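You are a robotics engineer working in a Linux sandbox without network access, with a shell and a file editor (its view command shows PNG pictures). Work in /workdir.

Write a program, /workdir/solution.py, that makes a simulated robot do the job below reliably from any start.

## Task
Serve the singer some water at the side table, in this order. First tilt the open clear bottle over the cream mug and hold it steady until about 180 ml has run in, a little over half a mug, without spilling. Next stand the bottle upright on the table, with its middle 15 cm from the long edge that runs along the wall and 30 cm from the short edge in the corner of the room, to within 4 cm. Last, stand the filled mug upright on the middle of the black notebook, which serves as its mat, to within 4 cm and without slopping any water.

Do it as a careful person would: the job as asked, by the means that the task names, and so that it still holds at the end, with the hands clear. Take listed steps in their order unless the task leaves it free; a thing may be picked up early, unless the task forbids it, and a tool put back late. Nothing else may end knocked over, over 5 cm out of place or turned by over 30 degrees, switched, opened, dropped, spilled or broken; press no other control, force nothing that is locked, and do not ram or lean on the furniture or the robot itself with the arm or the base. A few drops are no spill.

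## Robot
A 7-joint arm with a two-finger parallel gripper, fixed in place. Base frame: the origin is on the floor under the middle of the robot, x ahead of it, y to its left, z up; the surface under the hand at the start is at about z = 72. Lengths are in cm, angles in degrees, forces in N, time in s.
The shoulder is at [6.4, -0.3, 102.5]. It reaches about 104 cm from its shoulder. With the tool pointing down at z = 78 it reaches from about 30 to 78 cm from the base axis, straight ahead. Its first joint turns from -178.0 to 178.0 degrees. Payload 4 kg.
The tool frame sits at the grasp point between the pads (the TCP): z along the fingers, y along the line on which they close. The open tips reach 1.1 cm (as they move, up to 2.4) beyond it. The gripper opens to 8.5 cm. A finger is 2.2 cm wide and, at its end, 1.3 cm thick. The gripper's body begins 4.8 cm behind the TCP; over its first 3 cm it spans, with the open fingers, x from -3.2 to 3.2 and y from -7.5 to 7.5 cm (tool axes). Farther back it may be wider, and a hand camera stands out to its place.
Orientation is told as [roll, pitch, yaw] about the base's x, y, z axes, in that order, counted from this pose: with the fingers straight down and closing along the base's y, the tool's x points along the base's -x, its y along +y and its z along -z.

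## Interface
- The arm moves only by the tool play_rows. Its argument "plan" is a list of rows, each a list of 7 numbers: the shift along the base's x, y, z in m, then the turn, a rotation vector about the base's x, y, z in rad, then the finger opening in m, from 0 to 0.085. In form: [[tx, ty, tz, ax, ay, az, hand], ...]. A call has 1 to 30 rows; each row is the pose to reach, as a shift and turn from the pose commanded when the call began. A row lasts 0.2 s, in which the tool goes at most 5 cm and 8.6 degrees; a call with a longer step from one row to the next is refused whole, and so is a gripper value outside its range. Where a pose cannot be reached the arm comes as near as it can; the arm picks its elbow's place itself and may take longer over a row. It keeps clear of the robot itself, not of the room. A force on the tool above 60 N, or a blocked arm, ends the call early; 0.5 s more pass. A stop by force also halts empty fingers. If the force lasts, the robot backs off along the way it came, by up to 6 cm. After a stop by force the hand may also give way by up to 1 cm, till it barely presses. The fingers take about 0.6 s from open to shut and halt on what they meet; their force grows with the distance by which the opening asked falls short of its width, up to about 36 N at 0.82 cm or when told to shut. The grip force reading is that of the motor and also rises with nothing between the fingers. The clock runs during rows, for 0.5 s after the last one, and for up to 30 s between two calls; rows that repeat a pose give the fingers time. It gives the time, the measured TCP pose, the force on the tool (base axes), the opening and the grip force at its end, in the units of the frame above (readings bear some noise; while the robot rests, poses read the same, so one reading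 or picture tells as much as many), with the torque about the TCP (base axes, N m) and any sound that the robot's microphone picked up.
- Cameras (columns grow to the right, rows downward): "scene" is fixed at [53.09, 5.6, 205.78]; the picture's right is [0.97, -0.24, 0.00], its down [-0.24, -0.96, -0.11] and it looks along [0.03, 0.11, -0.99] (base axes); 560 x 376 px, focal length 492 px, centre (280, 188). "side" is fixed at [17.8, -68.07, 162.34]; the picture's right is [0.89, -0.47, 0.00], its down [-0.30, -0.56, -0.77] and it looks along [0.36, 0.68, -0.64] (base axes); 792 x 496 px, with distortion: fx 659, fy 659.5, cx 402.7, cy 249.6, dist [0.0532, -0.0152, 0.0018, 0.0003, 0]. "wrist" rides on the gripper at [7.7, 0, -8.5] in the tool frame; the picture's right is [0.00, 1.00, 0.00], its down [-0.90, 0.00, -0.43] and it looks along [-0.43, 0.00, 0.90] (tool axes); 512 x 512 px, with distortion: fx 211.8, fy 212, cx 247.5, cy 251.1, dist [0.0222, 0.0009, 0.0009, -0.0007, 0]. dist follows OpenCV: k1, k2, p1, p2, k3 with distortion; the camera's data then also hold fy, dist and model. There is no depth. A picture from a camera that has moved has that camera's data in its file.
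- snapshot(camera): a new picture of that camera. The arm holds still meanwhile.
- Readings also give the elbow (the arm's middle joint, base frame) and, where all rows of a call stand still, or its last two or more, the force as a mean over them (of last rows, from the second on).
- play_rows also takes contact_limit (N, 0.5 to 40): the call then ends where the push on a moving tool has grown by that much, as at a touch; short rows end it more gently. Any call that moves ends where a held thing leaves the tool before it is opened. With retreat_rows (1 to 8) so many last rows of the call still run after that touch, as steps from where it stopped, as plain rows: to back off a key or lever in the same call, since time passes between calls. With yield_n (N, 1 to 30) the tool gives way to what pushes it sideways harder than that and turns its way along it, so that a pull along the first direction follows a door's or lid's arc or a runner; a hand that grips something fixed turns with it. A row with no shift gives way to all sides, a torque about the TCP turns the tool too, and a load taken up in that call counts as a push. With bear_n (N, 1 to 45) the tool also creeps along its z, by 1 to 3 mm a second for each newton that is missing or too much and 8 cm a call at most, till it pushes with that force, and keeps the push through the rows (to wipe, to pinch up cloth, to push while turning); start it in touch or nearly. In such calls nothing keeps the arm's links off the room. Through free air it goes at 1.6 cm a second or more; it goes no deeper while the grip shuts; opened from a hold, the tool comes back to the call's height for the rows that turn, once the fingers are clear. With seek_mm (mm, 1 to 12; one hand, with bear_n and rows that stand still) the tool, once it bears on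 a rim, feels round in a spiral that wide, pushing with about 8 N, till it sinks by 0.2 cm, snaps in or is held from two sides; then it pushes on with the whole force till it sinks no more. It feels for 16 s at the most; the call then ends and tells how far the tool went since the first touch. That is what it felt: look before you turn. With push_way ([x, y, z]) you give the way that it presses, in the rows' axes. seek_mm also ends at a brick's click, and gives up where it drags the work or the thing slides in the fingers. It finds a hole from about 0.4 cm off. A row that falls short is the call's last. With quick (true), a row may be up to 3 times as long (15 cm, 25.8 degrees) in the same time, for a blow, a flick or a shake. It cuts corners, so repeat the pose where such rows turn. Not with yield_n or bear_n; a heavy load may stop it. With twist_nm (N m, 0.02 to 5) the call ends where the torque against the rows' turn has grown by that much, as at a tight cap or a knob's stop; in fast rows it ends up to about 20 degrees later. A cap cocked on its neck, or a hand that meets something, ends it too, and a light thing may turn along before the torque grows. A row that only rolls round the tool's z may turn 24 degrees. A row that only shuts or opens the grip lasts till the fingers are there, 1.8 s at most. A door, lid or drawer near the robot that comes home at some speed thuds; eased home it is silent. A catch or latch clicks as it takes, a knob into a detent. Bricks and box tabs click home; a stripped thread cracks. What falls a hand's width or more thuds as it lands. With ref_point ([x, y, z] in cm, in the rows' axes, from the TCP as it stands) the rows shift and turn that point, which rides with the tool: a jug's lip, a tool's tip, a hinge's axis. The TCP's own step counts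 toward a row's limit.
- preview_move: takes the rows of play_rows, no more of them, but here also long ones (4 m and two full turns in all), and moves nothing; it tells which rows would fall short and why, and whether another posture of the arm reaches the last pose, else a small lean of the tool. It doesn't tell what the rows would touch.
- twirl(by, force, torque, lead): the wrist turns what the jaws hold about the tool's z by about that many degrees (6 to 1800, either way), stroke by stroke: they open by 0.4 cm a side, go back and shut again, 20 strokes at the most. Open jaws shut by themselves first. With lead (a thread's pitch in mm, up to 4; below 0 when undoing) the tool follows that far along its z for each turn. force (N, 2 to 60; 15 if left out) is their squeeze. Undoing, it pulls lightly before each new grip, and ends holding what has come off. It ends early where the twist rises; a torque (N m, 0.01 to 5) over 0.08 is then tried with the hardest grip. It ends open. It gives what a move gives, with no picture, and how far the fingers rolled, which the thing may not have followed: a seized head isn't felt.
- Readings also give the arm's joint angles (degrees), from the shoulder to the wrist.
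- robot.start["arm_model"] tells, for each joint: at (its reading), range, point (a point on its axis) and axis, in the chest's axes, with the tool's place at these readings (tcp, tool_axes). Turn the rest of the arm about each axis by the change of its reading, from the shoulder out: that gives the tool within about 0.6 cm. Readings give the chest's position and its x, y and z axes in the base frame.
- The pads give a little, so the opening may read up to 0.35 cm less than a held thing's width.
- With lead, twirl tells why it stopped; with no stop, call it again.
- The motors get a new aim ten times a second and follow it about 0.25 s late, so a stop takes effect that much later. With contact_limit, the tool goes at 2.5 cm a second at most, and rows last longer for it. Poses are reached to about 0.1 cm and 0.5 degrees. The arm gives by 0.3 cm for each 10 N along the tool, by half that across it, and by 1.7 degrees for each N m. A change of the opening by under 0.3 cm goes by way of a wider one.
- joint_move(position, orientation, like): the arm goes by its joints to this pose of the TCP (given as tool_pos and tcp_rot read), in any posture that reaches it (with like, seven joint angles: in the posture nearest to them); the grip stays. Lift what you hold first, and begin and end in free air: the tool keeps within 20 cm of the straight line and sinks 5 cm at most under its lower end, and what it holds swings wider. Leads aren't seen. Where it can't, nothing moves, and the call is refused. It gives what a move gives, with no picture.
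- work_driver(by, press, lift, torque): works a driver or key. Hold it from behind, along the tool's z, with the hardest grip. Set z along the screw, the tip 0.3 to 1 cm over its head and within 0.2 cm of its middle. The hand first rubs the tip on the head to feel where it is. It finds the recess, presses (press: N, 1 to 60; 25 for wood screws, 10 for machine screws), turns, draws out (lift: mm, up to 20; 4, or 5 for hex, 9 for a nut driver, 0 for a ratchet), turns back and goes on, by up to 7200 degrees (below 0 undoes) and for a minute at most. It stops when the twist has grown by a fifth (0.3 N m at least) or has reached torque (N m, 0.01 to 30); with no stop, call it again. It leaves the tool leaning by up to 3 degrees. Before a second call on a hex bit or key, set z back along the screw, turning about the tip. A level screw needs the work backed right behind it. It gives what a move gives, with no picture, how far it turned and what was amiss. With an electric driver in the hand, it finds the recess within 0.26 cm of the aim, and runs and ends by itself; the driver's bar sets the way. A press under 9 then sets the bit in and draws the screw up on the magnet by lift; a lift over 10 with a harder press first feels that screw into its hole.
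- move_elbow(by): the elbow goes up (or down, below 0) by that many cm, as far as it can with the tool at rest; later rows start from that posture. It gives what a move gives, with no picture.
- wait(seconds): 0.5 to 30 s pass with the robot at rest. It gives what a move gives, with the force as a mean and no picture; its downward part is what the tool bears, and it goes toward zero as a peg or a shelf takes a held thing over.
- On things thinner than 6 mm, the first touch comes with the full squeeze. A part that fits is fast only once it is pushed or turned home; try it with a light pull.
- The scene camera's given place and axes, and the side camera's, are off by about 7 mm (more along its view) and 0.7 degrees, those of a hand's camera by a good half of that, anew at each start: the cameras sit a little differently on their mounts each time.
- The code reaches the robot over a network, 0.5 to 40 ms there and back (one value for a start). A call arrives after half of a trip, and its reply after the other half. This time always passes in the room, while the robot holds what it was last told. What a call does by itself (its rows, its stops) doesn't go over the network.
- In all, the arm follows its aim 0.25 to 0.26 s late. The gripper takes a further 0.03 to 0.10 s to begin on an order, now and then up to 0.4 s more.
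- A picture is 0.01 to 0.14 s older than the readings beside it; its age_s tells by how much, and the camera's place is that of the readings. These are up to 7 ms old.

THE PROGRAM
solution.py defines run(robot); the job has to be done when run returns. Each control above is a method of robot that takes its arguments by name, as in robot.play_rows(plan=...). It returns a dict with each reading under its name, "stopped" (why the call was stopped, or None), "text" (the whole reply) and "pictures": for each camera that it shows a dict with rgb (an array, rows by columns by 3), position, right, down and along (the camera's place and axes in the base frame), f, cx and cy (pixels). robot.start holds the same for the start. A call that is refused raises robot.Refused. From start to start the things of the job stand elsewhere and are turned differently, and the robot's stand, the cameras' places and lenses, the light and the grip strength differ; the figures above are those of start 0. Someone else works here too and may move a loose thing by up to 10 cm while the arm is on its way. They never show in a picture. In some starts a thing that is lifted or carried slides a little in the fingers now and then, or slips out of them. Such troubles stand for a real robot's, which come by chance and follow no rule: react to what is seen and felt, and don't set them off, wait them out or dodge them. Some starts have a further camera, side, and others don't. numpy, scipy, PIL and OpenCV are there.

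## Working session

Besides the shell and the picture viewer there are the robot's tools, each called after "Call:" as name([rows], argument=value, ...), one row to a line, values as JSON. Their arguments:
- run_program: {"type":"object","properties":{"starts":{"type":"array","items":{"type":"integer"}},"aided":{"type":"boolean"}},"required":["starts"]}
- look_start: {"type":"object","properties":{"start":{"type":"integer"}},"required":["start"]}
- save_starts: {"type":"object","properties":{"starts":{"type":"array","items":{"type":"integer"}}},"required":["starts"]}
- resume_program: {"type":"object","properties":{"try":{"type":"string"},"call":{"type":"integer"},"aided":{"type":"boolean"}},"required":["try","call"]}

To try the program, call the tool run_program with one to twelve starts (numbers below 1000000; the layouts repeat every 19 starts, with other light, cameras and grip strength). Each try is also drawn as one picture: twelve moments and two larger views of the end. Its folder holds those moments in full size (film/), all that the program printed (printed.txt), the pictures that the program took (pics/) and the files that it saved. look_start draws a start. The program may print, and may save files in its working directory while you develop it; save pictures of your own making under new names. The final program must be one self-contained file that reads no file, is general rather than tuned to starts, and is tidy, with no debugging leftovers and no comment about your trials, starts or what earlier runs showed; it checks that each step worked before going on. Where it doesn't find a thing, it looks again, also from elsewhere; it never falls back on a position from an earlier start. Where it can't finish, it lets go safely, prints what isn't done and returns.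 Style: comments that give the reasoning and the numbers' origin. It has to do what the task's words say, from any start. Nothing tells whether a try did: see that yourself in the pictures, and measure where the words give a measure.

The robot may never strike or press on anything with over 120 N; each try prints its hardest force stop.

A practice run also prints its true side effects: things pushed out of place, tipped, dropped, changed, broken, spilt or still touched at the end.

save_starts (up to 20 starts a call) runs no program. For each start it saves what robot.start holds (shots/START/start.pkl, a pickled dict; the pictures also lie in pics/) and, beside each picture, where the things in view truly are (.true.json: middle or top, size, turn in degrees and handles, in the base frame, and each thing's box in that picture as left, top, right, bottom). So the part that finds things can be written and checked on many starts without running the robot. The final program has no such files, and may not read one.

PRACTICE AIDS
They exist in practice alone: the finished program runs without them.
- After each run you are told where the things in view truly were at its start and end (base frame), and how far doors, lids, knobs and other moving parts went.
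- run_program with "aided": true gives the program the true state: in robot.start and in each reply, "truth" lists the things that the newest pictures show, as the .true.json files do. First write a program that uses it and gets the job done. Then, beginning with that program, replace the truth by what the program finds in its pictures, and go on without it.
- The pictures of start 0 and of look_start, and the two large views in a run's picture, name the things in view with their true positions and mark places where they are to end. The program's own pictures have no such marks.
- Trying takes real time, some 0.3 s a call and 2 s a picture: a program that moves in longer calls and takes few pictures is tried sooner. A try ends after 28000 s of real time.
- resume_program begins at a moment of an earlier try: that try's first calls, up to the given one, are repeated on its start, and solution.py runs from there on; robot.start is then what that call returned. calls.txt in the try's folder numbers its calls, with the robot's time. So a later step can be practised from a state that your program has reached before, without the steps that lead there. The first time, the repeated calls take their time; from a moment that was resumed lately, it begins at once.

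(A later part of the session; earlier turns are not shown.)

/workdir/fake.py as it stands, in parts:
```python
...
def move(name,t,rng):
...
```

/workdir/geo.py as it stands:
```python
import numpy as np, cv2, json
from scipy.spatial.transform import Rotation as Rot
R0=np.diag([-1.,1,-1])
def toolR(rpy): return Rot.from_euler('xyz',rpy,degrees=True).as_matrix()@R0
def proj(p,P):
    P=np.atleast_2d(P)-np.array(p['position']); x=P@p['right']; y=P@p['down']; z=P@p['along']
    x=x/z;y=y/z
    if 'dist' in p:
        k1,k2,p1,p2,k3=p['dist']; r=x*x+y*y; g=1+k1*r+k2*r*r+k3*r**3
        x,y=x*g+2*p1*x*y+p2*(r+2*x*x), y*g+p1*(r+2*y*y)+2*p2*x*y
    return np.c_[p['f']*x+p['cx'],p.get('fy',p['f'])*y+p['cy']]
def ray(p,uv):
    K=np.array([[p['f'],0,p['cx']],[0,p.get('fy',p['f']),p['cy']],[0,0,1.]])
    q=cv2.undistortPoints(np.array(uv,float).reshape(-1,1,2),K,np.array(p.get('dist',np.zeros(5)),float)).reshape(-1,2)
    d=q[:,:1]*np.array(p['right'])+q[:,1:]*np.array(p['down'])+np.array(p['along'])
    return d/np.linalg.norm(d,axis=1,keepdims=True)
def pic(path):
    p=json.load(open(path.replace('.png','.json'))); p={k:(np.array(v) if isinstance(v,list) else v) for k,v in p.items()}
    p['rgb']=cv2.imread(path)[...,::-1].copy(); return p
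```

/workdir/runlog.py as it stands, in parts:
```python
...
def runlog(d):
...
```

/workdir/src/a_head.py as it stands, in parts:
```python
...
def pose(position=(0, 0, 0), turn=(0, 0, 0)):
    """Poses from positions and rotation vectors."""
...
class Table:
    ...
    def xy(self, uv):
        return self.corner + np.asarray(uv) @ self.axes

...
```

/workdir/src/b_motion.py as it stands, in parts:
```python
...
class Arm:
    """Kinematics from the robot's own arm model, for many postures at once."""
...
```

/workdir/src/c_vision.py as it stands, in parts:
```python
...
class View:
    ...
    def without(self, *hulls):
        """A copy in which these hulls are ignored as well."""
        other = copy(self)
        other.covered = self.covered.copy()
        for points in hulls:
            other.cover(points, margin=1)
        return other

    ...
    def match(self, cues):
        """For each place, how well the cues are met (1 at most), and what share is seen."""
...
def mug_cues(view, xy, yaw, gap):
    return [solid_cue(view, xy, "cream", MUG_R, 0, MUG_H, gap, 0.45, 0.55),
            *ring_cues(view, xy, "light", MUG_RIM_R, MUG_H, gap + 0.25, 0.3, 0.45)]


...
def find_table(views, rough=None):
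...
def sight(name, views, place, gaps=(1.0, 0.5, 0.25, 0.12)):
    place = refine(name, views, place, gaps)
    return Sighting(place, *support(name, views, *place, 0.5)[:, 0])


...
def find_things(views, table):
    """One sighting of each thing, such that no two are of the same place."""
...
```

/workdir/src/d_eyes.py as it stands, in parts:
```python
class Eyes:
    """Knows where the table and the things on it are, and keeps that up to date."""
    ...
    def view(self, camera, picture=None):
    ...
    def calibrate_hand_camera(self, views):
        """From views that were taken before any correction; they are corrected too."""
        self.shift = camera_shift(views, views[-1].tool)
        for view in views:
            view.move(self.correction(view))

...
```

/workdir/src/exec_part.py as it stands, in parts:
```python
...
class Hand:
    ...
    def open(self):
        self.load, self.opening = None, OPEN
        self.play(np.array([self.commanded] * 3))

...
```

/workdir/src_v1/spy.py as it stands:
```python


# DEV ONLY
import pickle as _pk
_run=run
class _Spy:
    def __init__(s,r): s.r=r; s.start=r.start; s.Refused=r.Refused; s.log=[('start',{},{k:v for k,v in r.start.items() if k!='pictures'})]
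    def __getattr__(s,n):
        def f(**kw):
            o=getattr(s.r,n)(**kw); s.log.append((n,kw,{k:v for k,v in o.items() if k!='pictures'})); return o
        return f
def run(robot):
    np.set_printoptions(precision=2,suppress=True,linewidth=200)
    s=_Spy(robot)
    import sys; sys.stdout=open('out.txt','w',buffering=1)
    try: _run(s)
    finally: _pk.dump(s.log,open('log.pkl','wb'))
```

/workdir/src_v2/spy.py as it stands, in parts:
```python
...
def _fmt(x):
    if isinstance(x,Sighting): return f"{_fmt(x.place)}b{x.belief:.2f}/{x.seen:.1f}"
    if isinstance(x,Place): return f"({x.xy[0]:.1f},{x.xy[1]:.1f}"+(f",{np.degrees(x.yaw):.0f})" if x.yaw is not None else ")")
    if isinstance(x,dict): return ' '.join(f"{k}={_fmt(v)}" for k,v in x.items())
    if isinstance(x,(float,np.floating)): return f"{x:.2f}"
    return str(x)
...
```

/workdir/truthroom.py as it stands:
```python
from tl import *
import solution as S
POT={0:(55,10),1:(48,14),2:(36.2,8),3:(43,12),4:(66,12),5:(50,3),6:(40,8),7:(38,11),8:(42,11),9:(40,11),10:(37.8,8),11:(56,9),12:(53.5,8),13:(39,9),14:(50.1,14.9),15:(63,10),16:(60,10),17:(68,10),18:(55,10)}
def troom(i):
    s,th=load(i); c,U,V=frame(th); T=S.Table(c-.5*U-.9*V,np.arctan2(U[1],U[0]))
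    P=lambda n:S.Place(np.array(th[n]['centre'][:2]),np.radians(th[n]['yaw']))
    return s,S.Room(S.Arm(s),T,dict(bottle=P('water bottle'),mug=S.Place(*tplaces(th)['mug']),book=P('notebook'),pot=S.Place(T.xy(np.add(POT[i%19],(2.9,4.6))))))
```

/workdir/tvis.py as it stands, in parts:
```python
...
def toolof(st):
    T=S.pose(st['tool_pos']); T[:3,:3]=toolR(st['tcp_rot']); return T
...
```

```bash
cd /workdir; cat src/c_vision.py
```

```text
# ------------------------------------------------------------------- seeing
# Things are found by trying places for them.  Each thing has cues: pairs of points, of
# which the first must be paler, lighter or yellower in a picture than the second, such as
# just inside and just outside its outline.  Differences are indifferent to a camera's
# brightness and colour cast.  "Pale" is log(blue / red): the orange wood lies about 1 below
# all that is white, grey or black, and shadows hardly change it.
Cue = namedtuple("Cue", "shade more less full weight")   # full: the difference that scores 1


class View:
    """One picture, with its camera and the shades that the cues are read from."""

    def __init__(self, camera, picture):
        self.camera = camera
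        self.position = np.array(picture["position"], float)
        self.axes = np.array([picture["right"], picture["down"], picture["along"]], float)
        self.focal = np.array([picture["f"], picture.get("fy", picture["f"])])
        self.centre = np.array([picture["cx"], picture["cy"]])
        self.dist = picture.get("dist", np.zeros(5))
        smooth = cv2.GaussianBlur(np.asarray(picture["rgb"], np.float32), (0, 0), 0.7)
        red, green, blue = np.moveaxis(np.log(smooth + 8), -1, 0)
        # The wooden table and floor fill over a tenth of any picture, which gives the wood's
        # shade.  Cream lies 0.7 over it.  The greyer walls are cut off to count as no paler.
        pale = np.minimum(blue - red, np.percentile(blue - red, 8) + 0.75)
        # Wood and grey both have log(red / green) near 0.31 log(red / blue); yellow has less.
        self.shades = {"pale": pale, "light": green, "cream": pale + 0.6 * green,
                       "yellow": 0.31 * (red - blue) - (red - green)}
        self.covered = np.zeros(red.shape, np.uint8)

    def project(self, points):
        """Pixels of these points; far outside the picture for points out of sight."""
        local = (points - self.position) @ self.axes.T
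        x, y = np.moveaxis(local[..., :2] / np.maximum(local[..., 2:], 0.5), -1, 0)
        k1, k2, p1, p2, k3 = self.dist
        # The lens model only holds as far out as the picture's corners.
        r2 = np.minimum(x * x + y * y, 3.0)
        gain = 1 + r2 * (k1 + r2 * (k2 + r2 * k3))
        bent = np.stack([x * gain + 2 * p1 * x * y + p2 * (r2 + 2 * x * x),
                         y * gain + 2 * p2 * x * y + p1 * (r2 + 2 * y * y)], -1)
        return np.where(local[..., 2:] > 0.5, bent * self.focal + self.centre, -1e4)

    def move(self, motion):
        """Correct the camera's place by a rigid motion."""
        self.position = apply(motion, self.position[None])[0]
        self.axes = self.axes @ motion[:3, :3].T

    def cover(self, points, margin=0):
        """Ignore the part of the picture within the hull of these points."""
        points = points[(points - self.position) @ self.axes[2] > 1]
        if len(points) > 2:
            hull = cv2.convexHull(np.clip(self.project(points), -5e3, 5e3).round().astype(np.int32))
            cv2.fillConvexPoly(self.covered, hull, 1)
            if margin:
                cv2.polylines(self.covered, [hull], True, 1, 2 * margin)

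    def cover_balls(self, centres, radii):
        for centre, radius in zip(centres, radii):
            toward = (centre - self.position) / np.linalg.norm(centre - self.position)
            across = np.linalg.svd(toward[None])[2][1:]
            self.cover(centre + radius * unit(ROUND) @ across)

    def without(self, *hulls):
        """A copy in which these hulls are ignored as well."""
        other = copy(self)
        other.covered = self.covered.copy()
        for points in hulls:
            other.cover(points, margin=1)
        return other

    def read(self, shade, points):
        """The shade at points (places by points by 3); NaN where it cannot be seen."""
        image = np.where(self.covered, np.float32("nan"), self.shades[shade])
        pixels = self.project(points).astype(np.float32)
        return cv2.remap(image, pixels, None, cv2.INTER_LINEAR, borderValue=np.nan)

    def match(self, cues):
        """For each place, how well the cues are met (1 at most), and what share is seen."""
        score = seen = 0.0
        for cue in cues:
            step = self.read(cue.shade, cue.more) - self.read(cue.shade, cue.less)
            score += cue.weight * np.nan_to_num(np.tanh(step / cue.full)).mean(1)
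            seen += cue.weight * np.isfinite(step).mean(1)
        return score, seen


ROUND = np.radians(np.arange(7.5, 360, 15))


def circle(xy, radius, height, angles=ROUND):
    """For each place, points round an upright axis, at a height over the table."""
    return lifted(xy[:, None] + np.asarray(radius)[..., None] * unit(angles), TABLE_Z + height)


def outline(view, xy, radius, low, high, grow):
    """Points on the outline of an upright cylinder, grown by so much."""
    toward = view.position[:2] - xy
    # The side that faces the camera is bounded by the foot, the far side by the top.
    tangent = np.arccos(np.minimum(1, radius / (np.linalg.norm(toward, axis=1) + 1e-6)))[:, None]
    ends = np.where(np.abs(ROUND - np.pi) < tangent, low - grow, high + grow)
    sides = np.tile(np.linspace(low, high, 7)[1:-1], (len(xy), 2))
    angles = np.hstack([np.tile(ROUND - np.pi, (len(xy), 1)), tangent * np.repeat([1, -1], 5)])
    return circle(xy, radius + grow, np.hstack([ends, sides]), angles + heading(toward)[:, None])


def solid_cue(view, xy, shade, radius, low, high, gap, full, weight):
    return Cue(shade, outline(view, xy, radius, low, high, -gap),
               outline(view, xy, radius, low, high, gap), full, weight)


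def ring_cues(view, xy, shade, radius, height, gap, full, weight):
    """A thin ring against what lies on either side of it in the picture."""
    ring = circle(xy, radius, height)
    across = np.cross(lifted(unit(ROUND + np.pi / 2), 0), view.position - ring)
    across *= gap / np.linalg.norm(across, axis=-1, keepdims=True)
    return [Cue(shade, ring, ring + side * across, full, weight / 2) for side in (1, -1)]


MUG_RIM_R = 3.75
LABEL_TOP = 11.4
RING_BAND = (1.45, 19.55, 19.97)   # the yellow ring on the neck: radius, foot and top


def mug_cues(view, xy, yaw, gap):
    return [solid_cue(view, xy, "cream", MUG_R, 0, MUG_H, gap, 0.45, 0.55),
            *ring_cues(view, xy, "light", MUG_RIM_R, MUG_H, gap + 0.25, 0.3, 0.45)]


def bottle_cues(view, xy, yaw, gap):
    """The clear top hardly shows, but the water, the label and the neck's ring do."""
    return [solid_cue(view, xy, "pale", BOTTLE_R - 0.1, 0, LABEL_TOP, gap, 0.3, 0.6),
            *ring_cues(view, xy, "yellow", RING_BAND[0], np.mean(RING_BAND[1:]), gap + 0.3, 0.1, 0.4)]


def pot_cues(view, xy, yaw, gap):
    """The mesh shows the wood through it, but its floor and its rim are black."""
    return [solid_cue(view, xy, "pale", POT_R - 0.1, 0, 0.6, gap, 0.4, 0.3),
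            solid_cue(view, xy, "light", POT_R - 0.1, 0, 0.6, gap, -0.4, 0.3),
            *ring_cues(view, xy, "light", POT_R - 0.15, POT_H - 0.15, gap + 0.25, -0.3, 0.4)]


def cap_cues(view, xy, yaw, gap):
    return [solid_cue(view, xy, "yellow", CAP_R, 0, CAP_H, min(gap, 0.7), 0.2, 1.0)]


def placed(xy, yaw, points):
    """For each place, points that are given in the frame of a thing on the table."""
    return apply(upright(xy, TABLE_Z, yaw), np.asarray(points, float))


def book_cues(view, xy, yaw, gap):
    def border(grow, share=1.0):
        x, y = np.array(BOOK_SIZE) / 2 * share + grow
        along = np.linspace(-0.85, 0.85, 7)
        return placed(xy, yaw, [p for k in along for p in (
            (x, k * y, 1), (-x, k * y, 1), (k * x, y, 1), (k * x, -y, 1))])
    return [Cue("pale", border(-gap), border(gap), 0.4, 0.5),
            Cue("pale", border(0, 0.6), border(2.0), 0.4, 0.25),
            Cue("light", border(-1.5), border(1.5), -0.3, 0.25)]


HANDLE_LINE = [(4.8, 0, 8.3), (5.6, 0, 8.2), (6.3, 0, 7.7), (6.9, 0, 6.8), (7.2, 0, 5.6),
               (7.0, 0, 4.3), (6.4, 0, 3.3), (5.5, 0, 2.5)]


def handle_cues(view, xy, yaw, gap):
    line = placed(xy, yaw, HANDLE_LINE)
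    return [Cue(shade, line, placed(xy, yaw + side, HANDLE_LINE), 0.4, weight)
            for side in (-0.45, 0.45) for shade, weight in (("pale", 0.3), ("light", 0.2))]


def table_cues(view, corner, yaw, gap):
    """The two edges that meet in the corner have the grey walls behind them."""
    def edges(inward):
        return placed(corner, yaw, [(u, -inward, 0) for u in np.linspace(6, 110, 20)]
                      + [(inward, -v, 0) for v in np.linspace(5, 48, 12)])
    return [Cue("pale", edges(-gap), edges(gap), 0.4, 1.0)]


def held_cues(name, feet, gap):
    """What the hand camera sees of a held thing: the side of the bottle's yellow ring, or
    the mug's rim, which is lighter than its inside and than the fingers beside it."""
    def arc(radius, height, degrees):
        return apply(feet, lifted(radius * unit(np.radians(degrees)), height))

    def mug_edge(shade, degrees, full):
        return Cue(shade, arc(MUG_R - gap, MUG_H, degrees), arc(MUG_R + gap, MUG_H, degrees), full, 0.3)

    if name == "mug":
        far, side = np.arange(-70, 71, 10), np.arange(75, 106, 6)
        return [Cue("light", arc(MUG_RIM_R, MUG_H, far), arc(MUG_RIM_R - 0.2 - gap, MUG_H, far), 0.2, 0.4),
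                mug_edge("light", np.r_[side, -side], 0.5),
                mug_edge("cream", np.r_[far, 120, 128, 136, -120, -128, -136], 0.4)]
    (radius, low, high), near, sides = RING_BAND, np.arange(120, 241, 10), [-110, -100, 100, 110]
    middle = (low + high) / 2
    return [Cue("yellow", arc(radius, low + gap, near), arc(radius, low - gap, near), 0.2, 0.3),
            Cue("yellow", arc(radius, high - gap, near), arc(radius, high + gap, near), 0.2, 0.3),
            Cue("yellow", arc(radius - gap, middle, sides), arc(radius + gap, middle, sides), 0.2, 0.4)]


CUES = {"mug": mug_cues, "bottle": bottle_cues, "pot": pot_cues, "cap": cap_cues,
        "book": book_cues, "handle": handle_cues, "table": table_cues}


def support(name, views, xy, yaw, gap):
    """Summed over the views, each place's score and the share of it that is seen."""
    xy, yaw = np.atleast_2d(xy), np.broadcast_to(0.0 if yaw is None else yaw, len(np.atleast_2d(xy)))
    return np.sum([view.match(CUES[name](view, xy, yaw, gap)) for view in views], 0)


def grid(*axes):
    return np.stack(np.meshgrid(*axes, indexing="ij"), -1).reshape(-1, len(axes))


def refine(name, views, place, gaps=(1.0, 0.5, 0.25, 0.12)):
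    """Search ever finer round a place.  Round things have no yaw to search."""
    xy, yaw = place.xy, place.yaw or 0.0
    lever = {"book": 10, "table": 60}.get(name)
    for gap in gaps:
        steps = np.linspace(-1.5, 1.5, 7) * gap
        tries = grid(steps, steps, steps / lever if lever else [0]) + [*xy, yaw]
        *xy, yaw = tries[support(name, views, tries[:, :2], tries[:, 2], max(gap, 0.2))[0].argmax()]
    return Place(np.array(xy), yaw if lever else place.yaw)


def find_table(views, rough=None):
    if rough is None:
        # The robot stands somewhere before the table's free long side, at any heading.
        tries = grid(np.arange(-10, 121, 4.0), np.arange(54, 103, 4.0), np.radians(range(0, 360, 4)))
        corners = -(tries[:, :1] * unit(tries[:, 2]) + tries[:, 1:2] * unit(tries[:, 2] - np.pi / 2))
        score = np.concatenate([support("table", views, corners[part], tries[part, 2], 3.5)[0]
                                for part in np.array_split(np.arange(len(tries)), 8)])
        rough = Table(corners[score.argmax()], tries[score.argmax(), 2])
    return Table(*refine("table", views, Place(rough.corner, rough.yaw), (3, 2, 1, 0.5, 0.25)))


class Sighting(namedtuple("Sighting", "place score seen")):
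    @property
    def belief(self):
        """The mean score, discounted where little is seen.  Real things get 0.4 to 0.7."""
        return self.score / (self.seen + 0.3)


def sight(name, views, place, gaps=(1.0, 0.5, 0.25, 0.12)):
    place = refine(name, views, place, gaps)
    return Sighting(place, *support(name, views, *place, 0.5)[:, 0])


def search(name, views, xy, count):
    """The best few distinct sightings of a thing near any of these places."""
    yaws = np.radians(np.arange(0, 180, 12)) if name == "book" else [None]
    gap = 1.5 if name == "book" else 0.7
    score, seen = np.stack([support(name, views, xy, yaw, gap) for yaw in yaws], 1)
    belief = score / (seen + 0.3)
    which, belief = belief.argmax(0), belief.max(0)
    found = []
    for _ in range(count):
        i = belief.argmax()
        found.append(sight(name, views, Place(xy[i], yaws[which[i]])))
        belief[np.linalg.norm(xy - xy[i], axis=1) < 4] = -np.inf
    return sorted(found, key=lambda sighting: -sighting.belief)


def find_things(views, table):
    """One sighting of each thing, such that no two are of the same place."""
    def clashes(sightings):
        return sum(np.linalg.norm(a.place.xy - b.place.xy) < max(RADII[m], RADII[n])
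                   for (m, a), (n, b) in combinations(zip(RADII, sightings), 2)
                   if {m, n} != {"book", "mug"})

    options = []
    for name in RADII:
        step = 2.0 if name == "book" else 1.0
        uv = grid(np.arange(1, TABLE_LENGTH, step), np.arange(1, TABLE_DEPTH, step))
        options.append(search(name, views, table.xy(uv), 3))
    chosen = max(product(*options), key=lambda pick: sum(s.belief for s in pick) - clashes(pick))
    return dict(zip(RADII, chosen))


def best_motion(view, cues_at, pivot, freedoms, gaps):
    """The small rigid motion that makes cues fit a view.  Each freedom is a shift and a
    turn in the pivot's frame that move the cues by about 1 cm."""
    def poses(motions):
        return pivot @ pose(motions[..., :3], motions[..., 3:]) @ np.linalg.inv(pivot)

    rng, motion = np.random.default_rng(0), np.zeros(6)
    for gap in gaps:
        tries = motion + gap * rng.normal(size=(300, len(freedoms))) @ freedoms
        moved = poses(tries)
        score = view.match([cue._replace(more=apply(moved, cue.more), less=apply(moved, cue.less))
                            for cue in cues_at(max(gap, 0.25))])[0]
        motion = tries[np.argsort(-score)[:10]].mean(0)
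    return poses(motion), score.max()


def held_offset(name, view, foot):
    """How far the held thing's ring or rim lies from where this pose has it, along the
    thing's own axes, and how well it shows there.  Things slide down, not up."""
    offset, reach = np.array([0, 0, -1.6]), np.array([1.5 if name == "mug" else 3.3, 0.25, 2.7])
    for gap in (0.15, 0.08, 0.05):
        tries = offset + reach * grid(*(np.linspace(-1, 1, count) for count in (31, 5, 29)))
        score = view.match(held_cues(name, foot @ pose(tries), gap))[0]
        offset, reach = tries[score > score.max() - 0.02].mean(0), reach * (0.33, 0.6, 0.33)
    return offset, score.max()


def handle_yaw(views, xy):
    """The heading of the mug's handle, and how clearly it shows."""
    yaws = np.radians(np.arange(0, 360, 3))
    score = support("handle", views, np.tile(xy, (len(yaws), 1)), yaws, 0)[0]
    score = np.convolve(np.r_[score[-2:], score, score[:2]], np.ones(5) / 5, "valid")
    return yaws[score.argmax()], score.max()


def hull_points(name, foot):
    """Points whose hull is the opaque part of a thing with its foot at this pose."""
    if name == "book":
        x, y = np.array(BOOK_SIZE) / 2
        return apply(foot, grid([-x, x], [-y, y], [0, BOOK_H]))
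    radius, height = {"mug": (MUG_R, MUG_H), "bottle": (BOTTLE_R, LABEL_TOP),
                      "pot": (POT_R, POT_H), "cap": (CAP_R, CAP_H)}[name]
    return apply(foot, np.vstack([lifted(radius * unit(ROUND), z) for z in (0, height)]))


def camera_shift(views, tool):
    """How far the hand camera sits from its nominal place, in tool axes.  It is read off
    the open pads, which are dark in every picture while the background changes."""
    view = views[-1].without()
    view.covered[:] = 0
    view.shades = {"light": np.max([v.shades["light"] for v in views], 0)}
    y, tip = OPEN / 2 + 0.07, 1.1

    def edges(grow):
        # The pad is a box 2.2 wide and 0.7 thick.  Its tip and its lower inner edge show.
        half = ([(1.1 + grow, y + k, tip + grow) for k in np.linspace(0.15, 0.55, 5)]
                + [(k, y - grow, tip + grow) for k in np.linspace(-0.8, 0.8, 6)]
                + [(-1.1 - grow, y - grow, k) for k in np.linspace(-1.8, 0.7, 7)])
        return np.vstack([half, np.multiply(half, (1, -1, 1))])

    shift = np.zeros(3)
    for gap in (0.2, 0.1, 0.05, 0.025, 0.012):
        tries = shift + grid(*[np.linspace(-4, 4, 9) * gap] * 3)
        outside, inside = (apply(tool, edges(side * max(gap, 0.06)) - tries[:, None])
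                           for side in (1, -1))
        shift = tries[view.match([Cue("light", outside, inside, 0.7, 1.0)])[0].argmax()]
    # By the pads' shaded edges the camera seems 0.3 cm farther out than fits to whole scenes show.
    return shift - (0.3, 0, 0)


def cover_robot(view, arm, q, opening):
    """Ignore the parts of a picture that the robot itself fills."""
    tool, points, _ = arm.forward(q[None])
    tool = tool[0]
    if view.camera == "wrist":
        y = opening / 2
        for side in (1, -1):
            pad = grid([-1.1, 1.1], [y, y + 1.3], [-2.7, 1.1 + (OPEN - opening) / 4])
            links = np.vstack([grid([-2, 2], [y, 7.5], [-3]), grid([-2, 2], [1, 7.5], [-7])])
            for part in (pad, links):
                view.cover(apply(tool, part * (1, side, 1)), margin=5)
        view.cover(apply(tool, grid([-3.2, 3.2], [-3, 3], [-7, -4.8])), margin=5)
    else:
        balls = np.vstack([HAND, finger_balls(opening)])
        view.cover_balls(apply(tool, balls[:, :3]), balls[:, 3] + 1)
    centres, radii = arm_balls(points)
    view.cover_balls(centres[0], radii + 1)
    (x0, y0), (x1, y1), top = PLATE
    view.cover(grid([x0, x1], [y0, y1], [top - 6, top]), margin=3)
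    for x, y, radius, height in STAND:
        view.cover(grid([x - radius, x + radius], [y - radius, y + radius], [top, min(height, 170)]))
```

```bash
cd /workdir; ls runs | tail -12; d=$(ls -d runs/013*45* ); echo $d; cat $d/printed.txt | head -20; grep -n "survey" $d/out.txt | cut -c1-900 | sed -n '1,3p'; cat runlog.py; cat src/spy.py; ls $d/pics | tail -20
```

```text
010_start51
010_start52
011_start50
012_start52
013_start41
013_start43
013_start44
013_start45
013_start47
013_start48
013_start49
013_start51
runs/013_start45
While trying to stand the mug on the notebook: the mug slid down or met something
While trying to find the things: not found standing on the table: mug
While trying to find the things: not found standing on the table: mug
While trying to find the things: not found standing on the table: mug
While trying to find the things: not found standing on the table: mug
While trying to find the things: not found standing on the table: mug
While trying to find the things: not found standing on the table: mug
Not done: find the things; stand the bottle on its spot; stand the mug on the notebook (1718s real, cpu 248) {'joint_move': 209, 'snapshot': 354, 'play_rows': 402, 'wait': 473}
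3:[6 t13] survey book=(70.9,-1.0,174)b0.70/2.7 pot=(64.5,43.1)b0.62/2.6 cap=(76.2,22.9)b0.72/2.0 mug=(20.5,41.1)b0.59/1.5 bottle=(42.6,17.0)b0.62/1.9
194:[184 t267] survey book=(70.9,-1.0,-6)b0.64/2.8 pot=(64.5,43.1)b0.65/1.5 cap=(76.2,22.9)b0.72/2.0 mug=(68.2,0.8)b0.32/3.0 bottle=(54.2,48.6)b0.54/1.0
197:[188 t281] survey book=(70.9,-1.0,-6)b0.66/3.4 pot=(64.5,43.1)b0.70/3.4 cap=(76.2,22.9)b0.78/4.0 mug=(68.9,0.2)b0.26/3.3 bottle=(54.3,48.6)b0.71/2.4
import pickle,glob,numpy as np
from geo import pic
def runlog(d):
    log=pickle.load(open(d+'/log.pkl','rb')); fs=sorted(glob.glob(d+'/pics/*.png'))
    start=dict(log[0][2]); start['pictures']={f.split('_')[-1][:-4]:pic(f) for f in fs if '/000_' in f}
    fs=[f for f in fs if '/000_' not in f]; out=[]; state=start
    for n,kw,r in log[1:]:
        if 'tool_pos' in r: state=r
        if n=='snapshot':
            f=fs.pop(0); assert kw['camera'] in f
            out.append(dict(cam=kw['camera'],file=f,state=state,truth=r.get('truth'),reply=r))
    return start,out,log


# DEV ONLY
import pickle as _pk, sys as _sys, time as _time
_run=run
_spy=[None]; _T={}
def _fmt(x):
    if isinstance(x,Sighting): return f"{_fmt(x.place)}b{x.belief:.2f}/{x.seen:.1f}"
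    if isinstance(x,Place): return f"({x.xy[0]:.1f},{x.xy[1]:.1f}"+(f",{np.degrees(x.yaw):.0f})" if x.yaw is not None else ")")
    if isinstance(x,dict): return ' '.join(f"{k}={_fmt(v)}" for k,v in x.items())
    if isinstance(x,(float,np.floating)): return f"{x:.2f}"
    return str(x)
def DBG(*a):
    s=_spy[0]
    print(f"[{len(s.log)-1 if s else 0} t{s.clock if s else 0:.0f}]",*map(_fmt,a))
class _Spy:
    def __init__(s,r): s.r=r; s.clock=0; s.start=r.start; s.Refused=r.Refused; s.log=[('start',{},{k:v for k,v in r.start.items() if k!='pictures'})]
    def __getattr__(s,n):
        def f(**kw):
            t=_time.time(); o=getattr(s.r,n)(**kw); _T[n]=_T.get(n,0)+_time.time()-t; s.log.append((n,kw,{k:v for k,v in o.items() if k!='pictures'})); s.clock=o.get('clock',s.clock)
            if o.get('stopped'): DBG('STOP',n,o['stopped'])
            return o
        return f
def run(robot):
    np.set_printoptions(precision=2,suppress=True,linewidth=200)
    s=_spy[0]=_Spy(robot); real=_sys.stdout
    _sys.stdout=open('out.txt','w',buffering=1); t=_time.time()
    try: _run(s)
    except Exception:
        import traceback; print(traceback.format_exc())
    finally:
        _pk.dump(s.log,open('log.pkl','wb')); _sys.stdout=real
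        print('\n'.join(l.rstrip() for l in open('out.txt') if l[0]!='['),f'({_time.time()-t:.0f}s real, cpu {_time.process_time():.0f})',{k:round(v) for k,v in _T.items()})
272_wrist.json
272_wrist.png
274_wrist.json
274_wrist.png
276_wrist.json
276_wrist.png
277_wrist.json
277_wrist.png
280_wrist.json
280_wrist.png
283_wrist.json
283_wrist.png
285_wrist.json
285_wrist.png
287_wrist.json
287_wrist.png
290_wrist.json
290_wrist.png
292_wrist.json
292_wrist.png
```

```bash
cd /workdir; grep -c REFUSED runs/013*/out.txt; grep -h "While\|Done\|Not done" runs/013*/out.txt | cut -c1-160; cat tvis2.py; cat fake.py
```

```text
runs/013_start41/out.txt:0
runs/013_start43/out.txt:0
runs/013_start44/out.txt:0
runs/013_start45/out.txt:0
runs/013_start47/out.txt:0
runs/013_start48/out.txt:0
runs/013_start49/out.txt:0
runs/013_start51/out.txt:0
While trying to stand the mug on the notebook: the mug slid down or met something
Done: 188 ml poured, the bottle 0.6 cm and the mug 0.7 cm from their places
Done: 169 ml poured, the bottle 0.1 cm and the mug 0.7 cm from their places
Done: 186 ml poured, the bottle 0.2 cm and the mug 0.3 cm from their places
While trying to stand the mug on the notebook: the mug slid down or met something
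While trying to find the things: not found standing on the table: mug
While trying to find the things: not found standing on the table: mug
While trying to find the things: not found standing on the table: mug
While trying to find the things: not found standing on the table: mug
While trying to find the things: not found standing on the table: mug
While trying to find the things: not found standing on the table: mug
Not done: find the things; stand the bottle on its spot; stand the mug on the notebook
While trying to pour 180 ml into the mug: the bottle slid down or met something
While trying to stand the mug on the notebook: the mug slid down or met something
While trying to stand the mug on the notebook: the mug slid down or met something
Done: 170 ml poured, the bottle 0.4 cm and the mug 0.5 cm from their places
Done: 182 ml poured, the bottle 1.7 cm and the mug 0.2 cm from their places
While trying to stand the mug on the notebook: the mug slid down or met something
Done: 180 ml poured, the bottle 0.4 cm and the mug 0.2 cm from their places
Done: 189 ml poured, the bottle 1.7 cm and the mug 0.2 cm from their places
from tvis import *
class FH:
    load=None
    def set(s,st): s.state=st; s.tool=toolof(st); s.q=np.radians(st['joint angles'])
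class FR: pass
for d in sorted(glob.glob('runs/00[56]*'))[int(sys.argv[1])::2]:
    start,snaps,log=runlog(d); tp=tplaces(start['truth']); c,U,V=frame({t['name']:t for t in start['truth']}); arm=S.Arm(start); t0=time.time()
    r=FR(); r.start=start; h=FH(); h.set(start); E=S.Eyes(r,arm,h)
    first={k:E.view(k,p) for k,p in start['pictures'].items()}
    T0=S.find_table(list(first.values())); W=[first['wrist']]
    for s in snaps: h.set(s['state']); W.append(E.view('wrist',pic(s['file'])))
    E.calibrate_hand_camera(W); E.table=S.find_table(W,T0); F=S.find_things(W,E.table); E.things={k:f.place for k,f in F.items()}
    out=d[-2:]+' '+' '.join(f"{n} {f.belief:.2f}"+(f" e{np.linalg.norm(f.place.xy-tp[n][0]):.1f}" if n in tp else '') for n,f in F.items())
    h.set(start)
    for k in ('scene','side'):
        E.calibrate_fixed_camera(first[k]); v=E.view(k,start['pictures'][k]); out+=f' |{k}'
        for n in('mug','bottle','book'):
            f=S.sight(n,[v],E.things[n],(.5,.25,.12)); out+=f" {f.belief:.2f}/{f.seen:.1f} e{np.linalg.norm(f.place.xy-tp[n][0]):.1f}"
    print(out,f'{time.time()-t0:.0f}s')
# kinematic dry run with a truth-fed Eyes: checks the control flow without the simulator
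import sys,pickle,numpy as np, solution as S, time
from truthroom import troom
from scipy.spatial.transform import Rotation as Ro
np.set_printoptions(precision=2,suppress=True,linewidth=200)
class Refused(Exception): pass
class Fake:
    Refused=Refused
    def __init__(s,start,room,events):
        s.start=start; s.arm=room.arm; s.table=room.table; s.things=dict(room.things); s.q=np.radians(start['joint angles']); s.cmd=s.arm.forward(s.q[None])[0][0]
        s.w=8.5; s.load=None; s.clock=0; s.water=3.19; s.events=events; s.carried=0; s.calls=0; s.minrisk=0; s.start={**start,**s.reply()}; s.poured=0
    def reply(s,stopped=None):
        T=s.arm.forward(s.q[None])[0][0]; s.T=T; W=0
        if s.load:
            foot=T@np.linalg.inv(s.grip); W=(s.water if s.load=='bottle' else 4.6)*(foot[2,3]>s.level(foot)+.05 or foot[2,2]<.9)
        return {'tool_pos':T[:3,3],'tcp_rot':Ro.from_matrix(T[:3,:3]@S.TOOL_DOWN).as_euler('xyz',degrees=True),'joint angles':np.degrees(s.q),'grip_width':s.w,'stopped':stopped,'clock':s.clock,'force':[0,0,-W],'mean force':[0,0,-W+np.random.normal(0,.04)]}
    def level(s,foot): return S.standing_height(foot[:2,3],s.things['book'])
    def wait(s,seconds): s.clock+=seconds; return s.reply()
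    def joint_move(s,position,orientation,like):
        s.q=np.radians(like); s.cmd=s.arm.forward(s.q[None])[0][0]; s.clock+=3; s.event('joint'); return s.reply()
    def event(s,kind):
        for ev in s.events: ev(s,kind)
    def play_rows(s,plan,contact_limit=None):
        assert 1<=len(plan)<=30; base=s.cmd.copy(); prev=np.zeros(7); s.calls+=1
        for row in np.array(plan):
            d=np.linalg.norm(row[:3]-prev[:3])*100; a=np.degrees((Ro.from_rotvec(row[3:6])*Ro.from_rotvec(prev[3:6]).inv()).magnitude()); prev=row
            assert d<=5 and a<=8.6,(d,a)
            s.clock+=max(.2,d/2.5 if contact_limit else 0)
            s.cmd=S.shifted(base,row[:3]*100); s.cmd[:3,:3]=Ro.from_rotvec(row[3:6]).as_matrix()@base[:3,:3]
            s.q=s.arm.approach(s.q[None],s.cmd[None],4)[0]; T=s.arm.forward(s.q[None])[0][0]
            if row[6]>.08:
                if s.load:
                    foot=T@np.linalg.inv(s.grip); assert abs(foot[2,3]-s.level(foot))<.4 and foot[2,2]>.99,('dropped',foot)
                    s.things[s.load]=S.Place(foot[:2,3],S.heading(foot[:2,0])+s.hy); s.load=None
                s.w=8.5
            elif s.w>8.4:
                n=min(('bottle','mug'),key=lambda n:np.linalg.norm(s.things[n].xy-T[:2,3])); p=s.things[n]
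                if np.linalg.norm(p.xy-T[:2,3])<1:
                    yaw=S.heading(np.cross(T[:3,1],(0,0,-1))); s.hy=(p.yaw or 0)-yaw
                    s.grip=np.linalg.inv(S.upright(p.xy,S.standing_height(p.xy,s.things['book']),yaw))@T; s.load=n; s.w=2*S.RADII[n]-.3; del s.things[n]; s.carried=0
                else: s.w=0
            if s.load:
                s.carried+=d; s.T=T; s.event('carry'); foot=T@np.linalg.inv(s.grip); tilt=np.degrees(np.arccos(min(1,foot[2,2])))
                if s.load=='bottle' and (97.4-tilt)*.23<s.water:
                    lip=S.apply(foot,np.array([[0,0,21.3]]))[0]; assert np.linalg.norm(lip[:2]-s.things['mug'].xy)<3,'spill'
                    s.poured+=(s.water-(97.4-tilt)*.23)/.00981; s.water=(97.4-tilt)*.23
                if contact_limit and foot[2,3]<s.level(foot)+.02 and tilt<20: return s.reply('touch')
        s.clock+=.5; return s.reply()
def patch(F):
    def update(self,*needed,cameras=None):
        self.things={k:F.things[k] for k in self.things}; return True
    def grip_offset(self):
        true=F.T@np.linalg.inv(F.grip); h=9.5 if F.load=='mug' else 19.55
        return (S.apply(np.linalg.inv(self.hand.foot)@true,np.array([[0,0,h]]))[0]-(0,0,h))[[0,2]]
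    def survey(self):
        e=self.eyes; e.table=F.table; e.things={}
        for xy in sorted(e.table.xy(S.SURVEY[0]),key=lambda xy:np.linalg.norm(xy-self.hand.tool[:2,3])): self.go(S.plan_view(self.room,xy,50,self.hand.q,S.heading(-e.table.axes[1])))
        e.things=dict(F.things); self.surveyed=True
    S.Eyes.update=update; S.Eyes.grip_offset=grip_offset; S.Job.survey=survey
def slip(name,after):
    st={'done':False}
    def ev(s,kind):
        if kind=='carry' and s.load==name and s.carried>after and not st['done']:
            foot=s.T@np.linalg.inv(s.grip); st['done']=True
            s.grip=S.shifted(s.grip,(0,0,min(3,foot[2,3]-s.level(foot)) if foot[2,2]>.95 else 2)); print('  SLIP',name,round(after),end=';')
    return ev
def move(name,t,rng):
    st={'done':False}
    def ev(s,kind):
        if s.clock>t and name in s.things and not st['done']:
            st['done']=True; T=s.arm.forward(s.q[None])[0][0]
            for _ in range(200):
                p=s.things[name]; xy=p.xy+rng.uniform(5,10)*S.unit(rng.uniform(0,7)); r={**S.RADII,'book':11}
                if s.table.outside(xy)<-r[name]+(3 if name=='book' else -1) and all(np.linalg.norm(xy-o.xy)>r[name]+r[k]+2 for k,o in s.things.items() if k!=name) and (T[2,3]>95 or np.linalg.norm(T[:2,3]-xy)>18):
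                    s.things[name]=S.Place(xy,p.yaw and p.yaw+rng.normal(0,.3)); print('  MOVE',name,(s.table.uv(xy)).round(),end=';'); return
    return ev
if __name__=='__main__':
    import io,contextlib
    for seed in range(int(sys.argv[1]),int(sys.argv[2])):
        rng=np.random.default_rng(seed); start,room=troom(seed%19); ev=[]
        if seed>=19:
            ev=[slip('bottle',rng.uniform(1,70)),slip('mug',rng.uniform(1,60)),move(rng.choice(['bottle','mug','book','pot']),rng.uniform(7,16),rng)]
        F=Fake(start,room,ev); patch(F); t=time.time(); lines=[]; S.DBG=lambda *a:lines.append(a); buf=io.StringIO()
        with contextlib.redirect_stdout(buf):
            try: S._run(F)
            except Exception:
                import traceback; print(traceback.format_exc()[-900:])
        costs=[(round(float(np.ravel(a[1 if a[0]=='carry' else 2])[0])),'H' if a[-1]['height']>76 else '') for a in lines if a[0] in('carry','plan')]
        out=buf.getvalue().replace('While trying to ','').replace('\n',' | ')
        for a,b in(('pour 180 ml into the mug','P'),('stand the bottle on its spot','B'),('stand the mug on the notebook','M'),('slid down or met something','touch'),(' from their places',''),('has slid in the fingers','slid')): out=out.replace(a,b)
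        print(seed,out,f'true {F.poured:.0f}',' '.join(f'{c}{h}' for c,h in costs),f't{F.clock:.0f} cpu{time.time()-t:.0f}',flush=True)
```

```bash
cd /workdir; d=runs/013_start45; sed -n '180,200p' $d/out.txt | cut -c1-220; ls $d/pics | grep png | awk -F_ '$1>=176 && $1<=192' | tr '\n' ' '; cat mont.py; cat gl.py
```

```text
[170 t245] book (70.9,-1.1,173)b0.67/1.4 (70.7,-1.0,174)
[170 t245] pot (64.5,43.0)b0.48/1.2 (64.5,43.0)
[170 t245] cap (76.0,22.9)b0.61/1.0 (76.1,23.0)
[170 t245] bottle (54.4,48.7)b0.44/2.0 (54.4,48.6)
[171 t245] grip 0.04 -0.07 0.43
[171 t245] held [-0.14 -0.    6.12] 89.90
[172 t250] STOP play_rows stopped in row 14: the force on the tool changed by as much as was asked; the commanded pose now lies on the row's line, as far along as the tool got
While trying to stand the mug on the notebook: the mug slid down or met something
[173 t250] grip -0.11 -0.36 0.48
[173 t250] held [-0.04 -0.    6.47] 89.90
[174 t253] STOP play_rows stopped in row 11: the force on the tool changed by as much as was asked; the commanded pose now lies on the row's line, as far along as the tool got
[174 t253] touch True 0.14 [0.0, 0.6, -3.1]
[179 t260] go 1 0.66
[181 t262] go 1 1.20
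[184 t267] survey book=(70.9,-1.0,-6)b0.64/2.8 pot=(64.5,43.1)b0.65/1.5 cap=(76.2,22.9)b0.72/2.0 mug=(68.2,0.8)b0.32/3.0 bottle=(54.2,48.6)b0.54/1.0
[184 t267] go 1 0.73
[186 t278] go 1 0.83
[188 t281] survey book=(70.9,-1.0,-6)b0.66/3.4 pot=(64.5,43.1)b0.70/3.4 cap=(76.2,22.9)b0.78/4.0 mug=(68.9,0.2)b0.26/3.3 bottle=(54.3,48.6)b0.71/2.4
[188 t281] go 1 0.75
[190 t294] go 1 0.99
[192 t296] survey book=(70.9,-1.0,-6)b0.68/3.4 pot=(64.5,43.1)b0.67/2.9 cap=(76.2,22.9)b0.79/4.0 mug=(68.8,0.2)b0.33/3.1 bottle=(54.3,48.6)b0.78/2.0
176_wrist.png 177_side.png 178_wrist.png 180_scene.png 181_wrist.png 182_side.png 183_wrist.png 186_scene.png 187_wrist.png 188_side.png 189_wrist.png 191_wrist.png import sys,cv2,numpy as np,glob
# mont.py dir pattern cols width [indices]
fs=sorted(glob.glob(sys.argv[1]+'/'+sys.argv[2])); n=int(sys.argv[3]); w=int(sys.argv[4])
if len(sys.argv)>5: fs=[fs[int(k)] for k in sys.argv[5].split(',')]
ims=[]
for f in fs:
    im=cv2.imread(f); im=cv2.resize(im,(w,im.shape[0]*w//im.shape[1]),interpolation=cv2.INTER_AREA); cv2.putText(im,f.split('/')[-1][:-4],(3,14),0,.5,(0,255,0),1); ims.append(im)
h=max(i.shape[0] for i in ims); ims=[np.pad(i,((0,h-i.shape[0]),(0,0),(0,0))) for i in ims]
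while len(ims)%n: ims.append(ims[0]*0)
cv2.imwrite('/workdir/pics/a.jpg',np.vstack([np.hstack(ims[k:k+n]) for k in range(0,len(ims),n)])); print(len(fs))
import pickle,sys,numpy as np
from geo import toolR
np.set_printoptions(precision=2,suppress=True,linewidth=200)
log=pickle.load(open(sys.argv[1]+'/log.pkl','rb')); a,b=int(sys.argv[2]),int(sys.argv[3]); st=log[0][2]
for i,(n,kw,r) in enumerate(log):
    if 'tool_pos' in r: st=r
    if not a<=i<=b: continue
    if n=='snapshot':
        if kw['camera']!='wrist': continue
        R=toolR(st['tcp_rot']); p=np.array(st['tool_pos'])
        for t in r.get('truth') or []:
            if st['grip_width']<8.2 and t['name']==('mug' if st['grip_width']>6.9 else 'water bottle'): print(i,'   inhand',R.T@(np.array(t['centre'])-p),'tilt',t['tilt'])
    else: print(i,n[:6],len(kw.get('plan',[])),'t',r['clock'],'w',r['grip_width'],'gf',r['grip_force'],'F',r['force'],'T',r['ft_torque'],'z',r['tool_pos'][2],{k:v for k,v in r.items() if 'sound' in k})
```

```bash
cd /workdir; d=runs/013_start45; python3 gl.py $d 160 176; ls $d/pics/*wrist.png | awk -F/ '{print NR-1, $NF}' | tail -32 | tr '\n' ' '
```

```text
160    inhand [-1.69 -0.06  1.56] tilt 0
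161 play_r 19 t 237.6 w 7.87 gf 30.6 F [0.3, -1.0, -4.2] T [0.01, 0.0, 0.04] z 81.47 {}
163    inhand [-1.75 -0.12  1.57] tilt 0
165    inhand [-1.75 -0.02  1.47] tilt 0
166 play_r 3 t 240.3 w 7.87 gf 30.2 F [-0.2, 0.5, -4.4] T [-0.03, -0.03, 0.01] z 80.89 {}
167 play_r 19 t 244.6 w 7.87 gf 30.6 F [-0.8, 0.2, -5.1] T [0.01, -0.03, -0.02] z 80.91 {}
169    inhand [-1.74 -0.1   1.61] tilt 0
171    inhand [-1.65 -0.12  1.61] tilt 0
172 play_r 19 t 249.7 w 7.69 gf 29.5 F [-0.8, 0.2, -4.1] T [0.0, -0.01, -0.01] z 80.97 {}
173    inhand [-1.65  0.02  1.87] tilt 1
174 play_r 27 t 252.9 w 7.69 gf 29.0 F [0.0, 0.6, -3.1] T [0.03, 0.05, -0.02] z 79.91 {}
175 play_r 3 t 254.2 w 8.48 gf 0.0 F [-0.2, -0.2, 0.1] T [0.02, 0.01, -0.01] z 79.9 {}
176 play_r 4 t 255.6 w 8.48 gf 0.0 F [-0.1, 0.6, 0.0] T [-0.02, 0.04, -0.04] z 79.91 {}
69 222_wrist.png 70 224_wrist.png 71 227_wrist.png 72 229_wrist.png 73 230_wrist.png 74 232_wrist.png 75 236_wrist.png 76 238_wrist.png 77 240_wrist.png 78 243_wrist.png 79 245_wrist.png 80 246_wrist.png 81 248_wrist.png 82 252_wrist.png 83 254_wrist.png 84 256_wrist.png 85 259_wrist.png 86 261_wrist.png 87 262_wrist.png 88 264_wrist.png 89 267_wrist.png 90 270_wrist.png 91 272_wrist.png 92 274_wrist.png 93 276_wrist.png 94 277_wrist.png 95 280_wrist.png 96 283_wrist.png 97 285_wrist.png 98 287_wrist.png 99 290_wrist.png 100 292_wrist.png 
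```

```bash
cd /workdir; d=runs/013_start45; ls $d/pics/*wrist.png | awk -F/ '{print NR-1, $NF}' | awk '$2>="183" && $2<"200"' | tr '\n' ' '; python3 - <<'E'
import cv2,glob,numpy as np
from runlog import runlog
st,snaps,log=runlog('runs/013_start45')
idx=[i for i,(n,kw,r) in enumerate(log) if n=='snapshot']
sel=[s for i,s in zip(idx,snaps) if 177<=i<=188 and s['cam']=='wrist']
print([s['file'][-14:] for s in sel])
ims=[cv2.imread(s['file']) for s in sel][:5]
cv2.imwrite('pics/a.jpg',np.hstack([cv2.resize(i,(400,400)) for i in ims[:4]]))
E
```

```text
55 183_wrist.png 56 187_wrist.png 57 189_wrist.png 58 191_wrist.png 59 198_wrist.png ['/198_wrist.png', '/200_wrist.png', '/203_wrist.png', '/206_wrist.png', '/208_wrist.png']
```

View /workdir/pics/a.jpg

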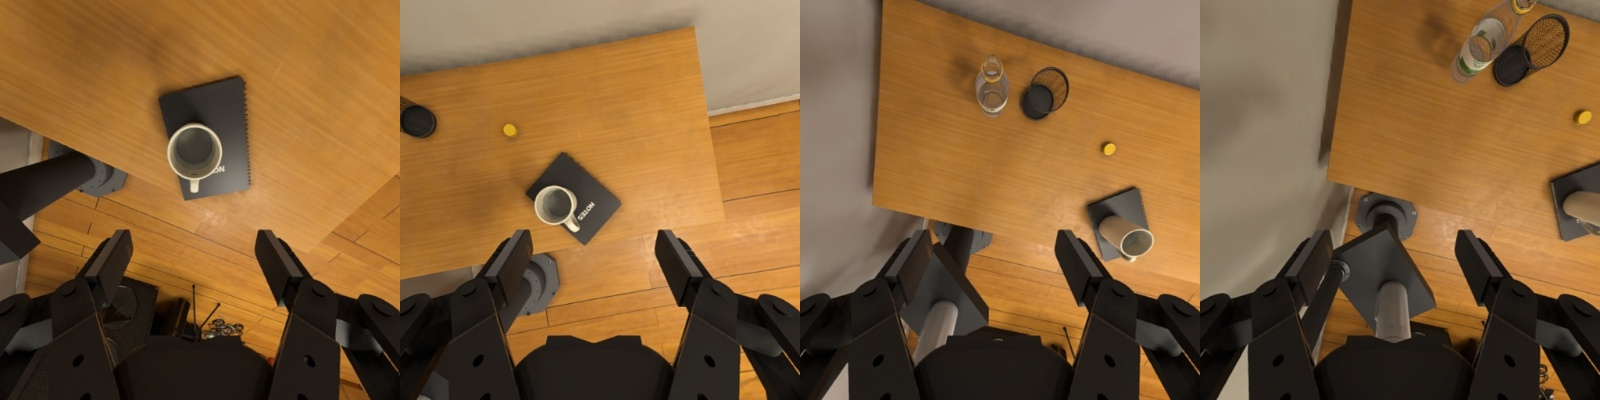

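```bash
cd /workdir; cat tvis.py | head -30; cat tl.py; cat > t45.py <<'E'
from tvis import *
class FH:
    load=None
    def set(s,st): s.state=st; s.tool=toolof(st); s.q=np.radians(st['joint angles'])
class FR: pass
start,snaps,log=runlog('runs/013_start45'); arm=S.Arm(start)
idx=[i for i,(n,kw,r) in enumerate(log) if n=='snapshot']
r=FR(); r.start=start; h=FH(); h.set(start); E=S.Eyes(r,arm,h)
W=[E.view('wrist',start['pictures']['wrist'])]
T0=S.find_table([E.view(k,p) for k,p in start['pictures'].items()])
for s in snaps[:2]: h.set(s['state']); W.append(E.view('wrist',pic(s['file'])))
E.calibrate_hand_camera(W); E.table=S.find_table(W,T0)
V=[]
for i,s in zip(idx,snaps):
    if i>=177 and s['cam']=='wrist': h.set(s['state']); V.append(E.view('wrist',pic(s['file'])))
print([ (t['name'],t['centre'],t.get('turn')) for t in snaps[-1]['truth']])
for a,b in((0,3),(1,5),(3,7)):
    vs=V[a:b]; F=S.find_things(vs,E.table); print(S._fmt(F))
    up=[v.without() for v in vs]
    for v in up: v.move(S.pose((0,0,-1.3)))
    f=S.sight('mug',up,F['mug'].place); print(S._fmt(f))
    for v in up: print([ (c.shade,np.round(v.match([c._replace(weight=1)]),2).ravel()) for c in S.mug_cues(v,f.place.xy[None],None,.5)])
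E
OMP_NUM_THREADS=1 python3 t45.py
```

```text
from runlog import *; from tl import frame,tplaces; from geo import toolR
import solution as S, time, sys
np.set_printoptions(precision=2,suppress=True,linewidth=200)
def toolof(st):
    T=S.pose(st['tool_pos']); T[:3,:3]=toolR(st['tcp_rot']); return T
def mk(cam,p,st,arm):
    v=S.View(cam,p); v.tool=toolof(st); S.cover_robot(v,arm,np.radians(st['joint angles']),8.5); return v
if __name__=='__main__':
  for d in sorted(glob.glob('runs/00[56]*')):
    start,snaps,log=runlog(d); th={t['name']:t for t in start['truth']}; c,U,V=frame(th); arm=S.Arm(start); t0=time.time()
    first=[mk(k,p,start,arm) for k,p in start['pictures'].items() if k!='side']
    T0=S.find_table(first); t1=time.time()
    W=[v for v in first if v.camera=='wrist']+[mk('wrist',pic(s['file']),s['state'],arm) for s in snaps]
    sh=S.camera_shift(W,W[-1].tool)
    for v in W: v.position+=v.tool[:3,:3]@sh
    T=S.find_table(W,T0); g=c+30*U+15*V
    out=f"{d[-2:]} sh{sh} T0 {np.linalg.norm(T0.xy(S.SPOT)-g):.1f} T {T.xy(S.SPOT)-g}"
    G=T.xy(S.grid(np.arange(0,116,1.),np.arange(0,53,1.))); G2=T.xy(S.grid(np.arange(0,116,2.),np.arange(0,53,2.)))
    for n,tn in(('mug','mug'),('bottle','water bottle'),('book','notebook'),('pot','pen pot'),('cap','lid')):
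        f=S.search(n,W,G2 if n=='book' else G,3); e=np.linalg.norm(f[0][2].xy-tplaces(th)[n][0]) if tn in th else -1
        sec=[x[0] for x in f[1:] if np.linalg.norm(x[2].xy-f[0][2].xy)>3]+[0]
        out+=f" |{n} {f[0][0]:.2f}/{f[0][1]:.1f} ({sec[0]:.2f})"+(f" e{e:.2f}" if e>=0 else '')
        if n=='mug':
            y,s=S.handle_yaw(W,f[0][2].xy); out+=f" h{np.degrees(S.wrap(y-np.radians(th['mug']['yaw']))):.0f} {s:.1f}"
    print(out,f'{t1-t0:.1f} {time.time()-t1:.1f}s')
import pickle,json,glob,os,numpy as np
def load(i):
    s=pickle.load(open(f'/workdir/shots/{i}/start.pkl','rb'))
    th={}
    for f in glob.glob(f'/workdir/shots/{i}/pics/*.true.json'):
        for t in json.load(open(f))['things']: th[t['name']]=t
    return s,th
def frame(th):
    t=th['side table top']; a=np.radians(t['yaw']); e=np.array([np.cos(a),np.sin(a)]); n=np.array([e[1],-e[0]])
    corner=np.array(t['top'][:2])+57.4*e+26.7*n
    return corner,-e,-n
if __name__=='__main__':
  for i in range(19):
    s,th=load(i); c,U,V=frame(th)
    f=lambda p:np.round([(np.array(p[:2])-c)@U,(np.array(p[:2])-c)@V],1)
    g=c+30*U+15*V
    d=lambda p:round(float(np.hypot(p[0]-6,p[1])),0)
    hd=(th['mug']['yaw']-np.degrees(np.arctan2(th['mug']['centre'][1],th['mug']['centre'][0]-6))+180)%360-180
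    print(i,th['side table top']['yaw'],'base',f([0,0]),'bot',f(th['water bottle']['centre']),d(th['water bottle']['centre']),'mug',f(th['mug']['centre']),d(th['mug']['centre']),'hd',round(hd),'nb',f(th['notebook']['centre']),d(th['notebook']['centre']),'goal',d(g), 'pot',f(th['pen pot']['centre']) if 'pen pot' in th else '')
def tplaces(truth):
    th={t['name']:t for t in truth} if isinstance(truth,list) else truth; out={}
    for n,tn in(('mug','mug'),('bottle','water bottle'),('book','notebook'),('pot','pen pot'),('cap','lid')):
        if tn in th:
            xy=np.array(th[tn]['centre'][:2]); a=np.radians(th[tn].get('yaw',0))
            if n=='mug': xy=xy-1.9*np.array([np.cos(a),np.sin(a)])
            out[n]=(xy,a if n in('mug','book') else None)
    return outTraceback (most recent call last):
  File "/workdir/t45.py", line 16, in <module>
    print([ (t['name'],t['centre'],t.get('turn')) for t in snaps[-1]['truth']])
                       ~^^^^^^^^^^
KeyError: 'centre'
```

```bash
cd /workdir; cat > tmoved.py <<'E'
import pickle,glob,numpy as np
for d in sorted(glob.glob('runs/*')):
    try: log=pickle.load(open(d+'/log.pkl','rb'))
    except Exception: continue
    last={t['name']:np.array(t['centre']) for t in log[0][2].get('truth') or [] if 'centre' in t}; w=8.5; out=[]; held=False
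    for i,(n,kw,r) in enumerate(log[1:],1):
        if 'grip_width' in r: w=r['grip_width']; held|=w<8.2
        for t in r.get('truth') or []:
            if 'centre' not in t: continue
            c=np.array(t['centre'])
            if t['name'] in last and np.linalg.norm(c-last[t['name']])>1 and (not held or t['name'] not in('mug','water bottle')): out.append((i,t['name'],(c-last[t['name']]).round(1).tolist()))
            last[t['name']]=c
    if out: print(d,out[:4])
E
python3 tmoved.py
```

```text
Traceback (most recent call last):
  File "/workdir/tmoved.py", line 5, in <module>
    last={t['name']:np.array(t['centre']) for t in log[0][2].get('truth') or [] if 'centre' in t}; w=8.5; out=[]; held=False
                                                   ~~~~~~^^^
IndexError: tuple index out of range
```

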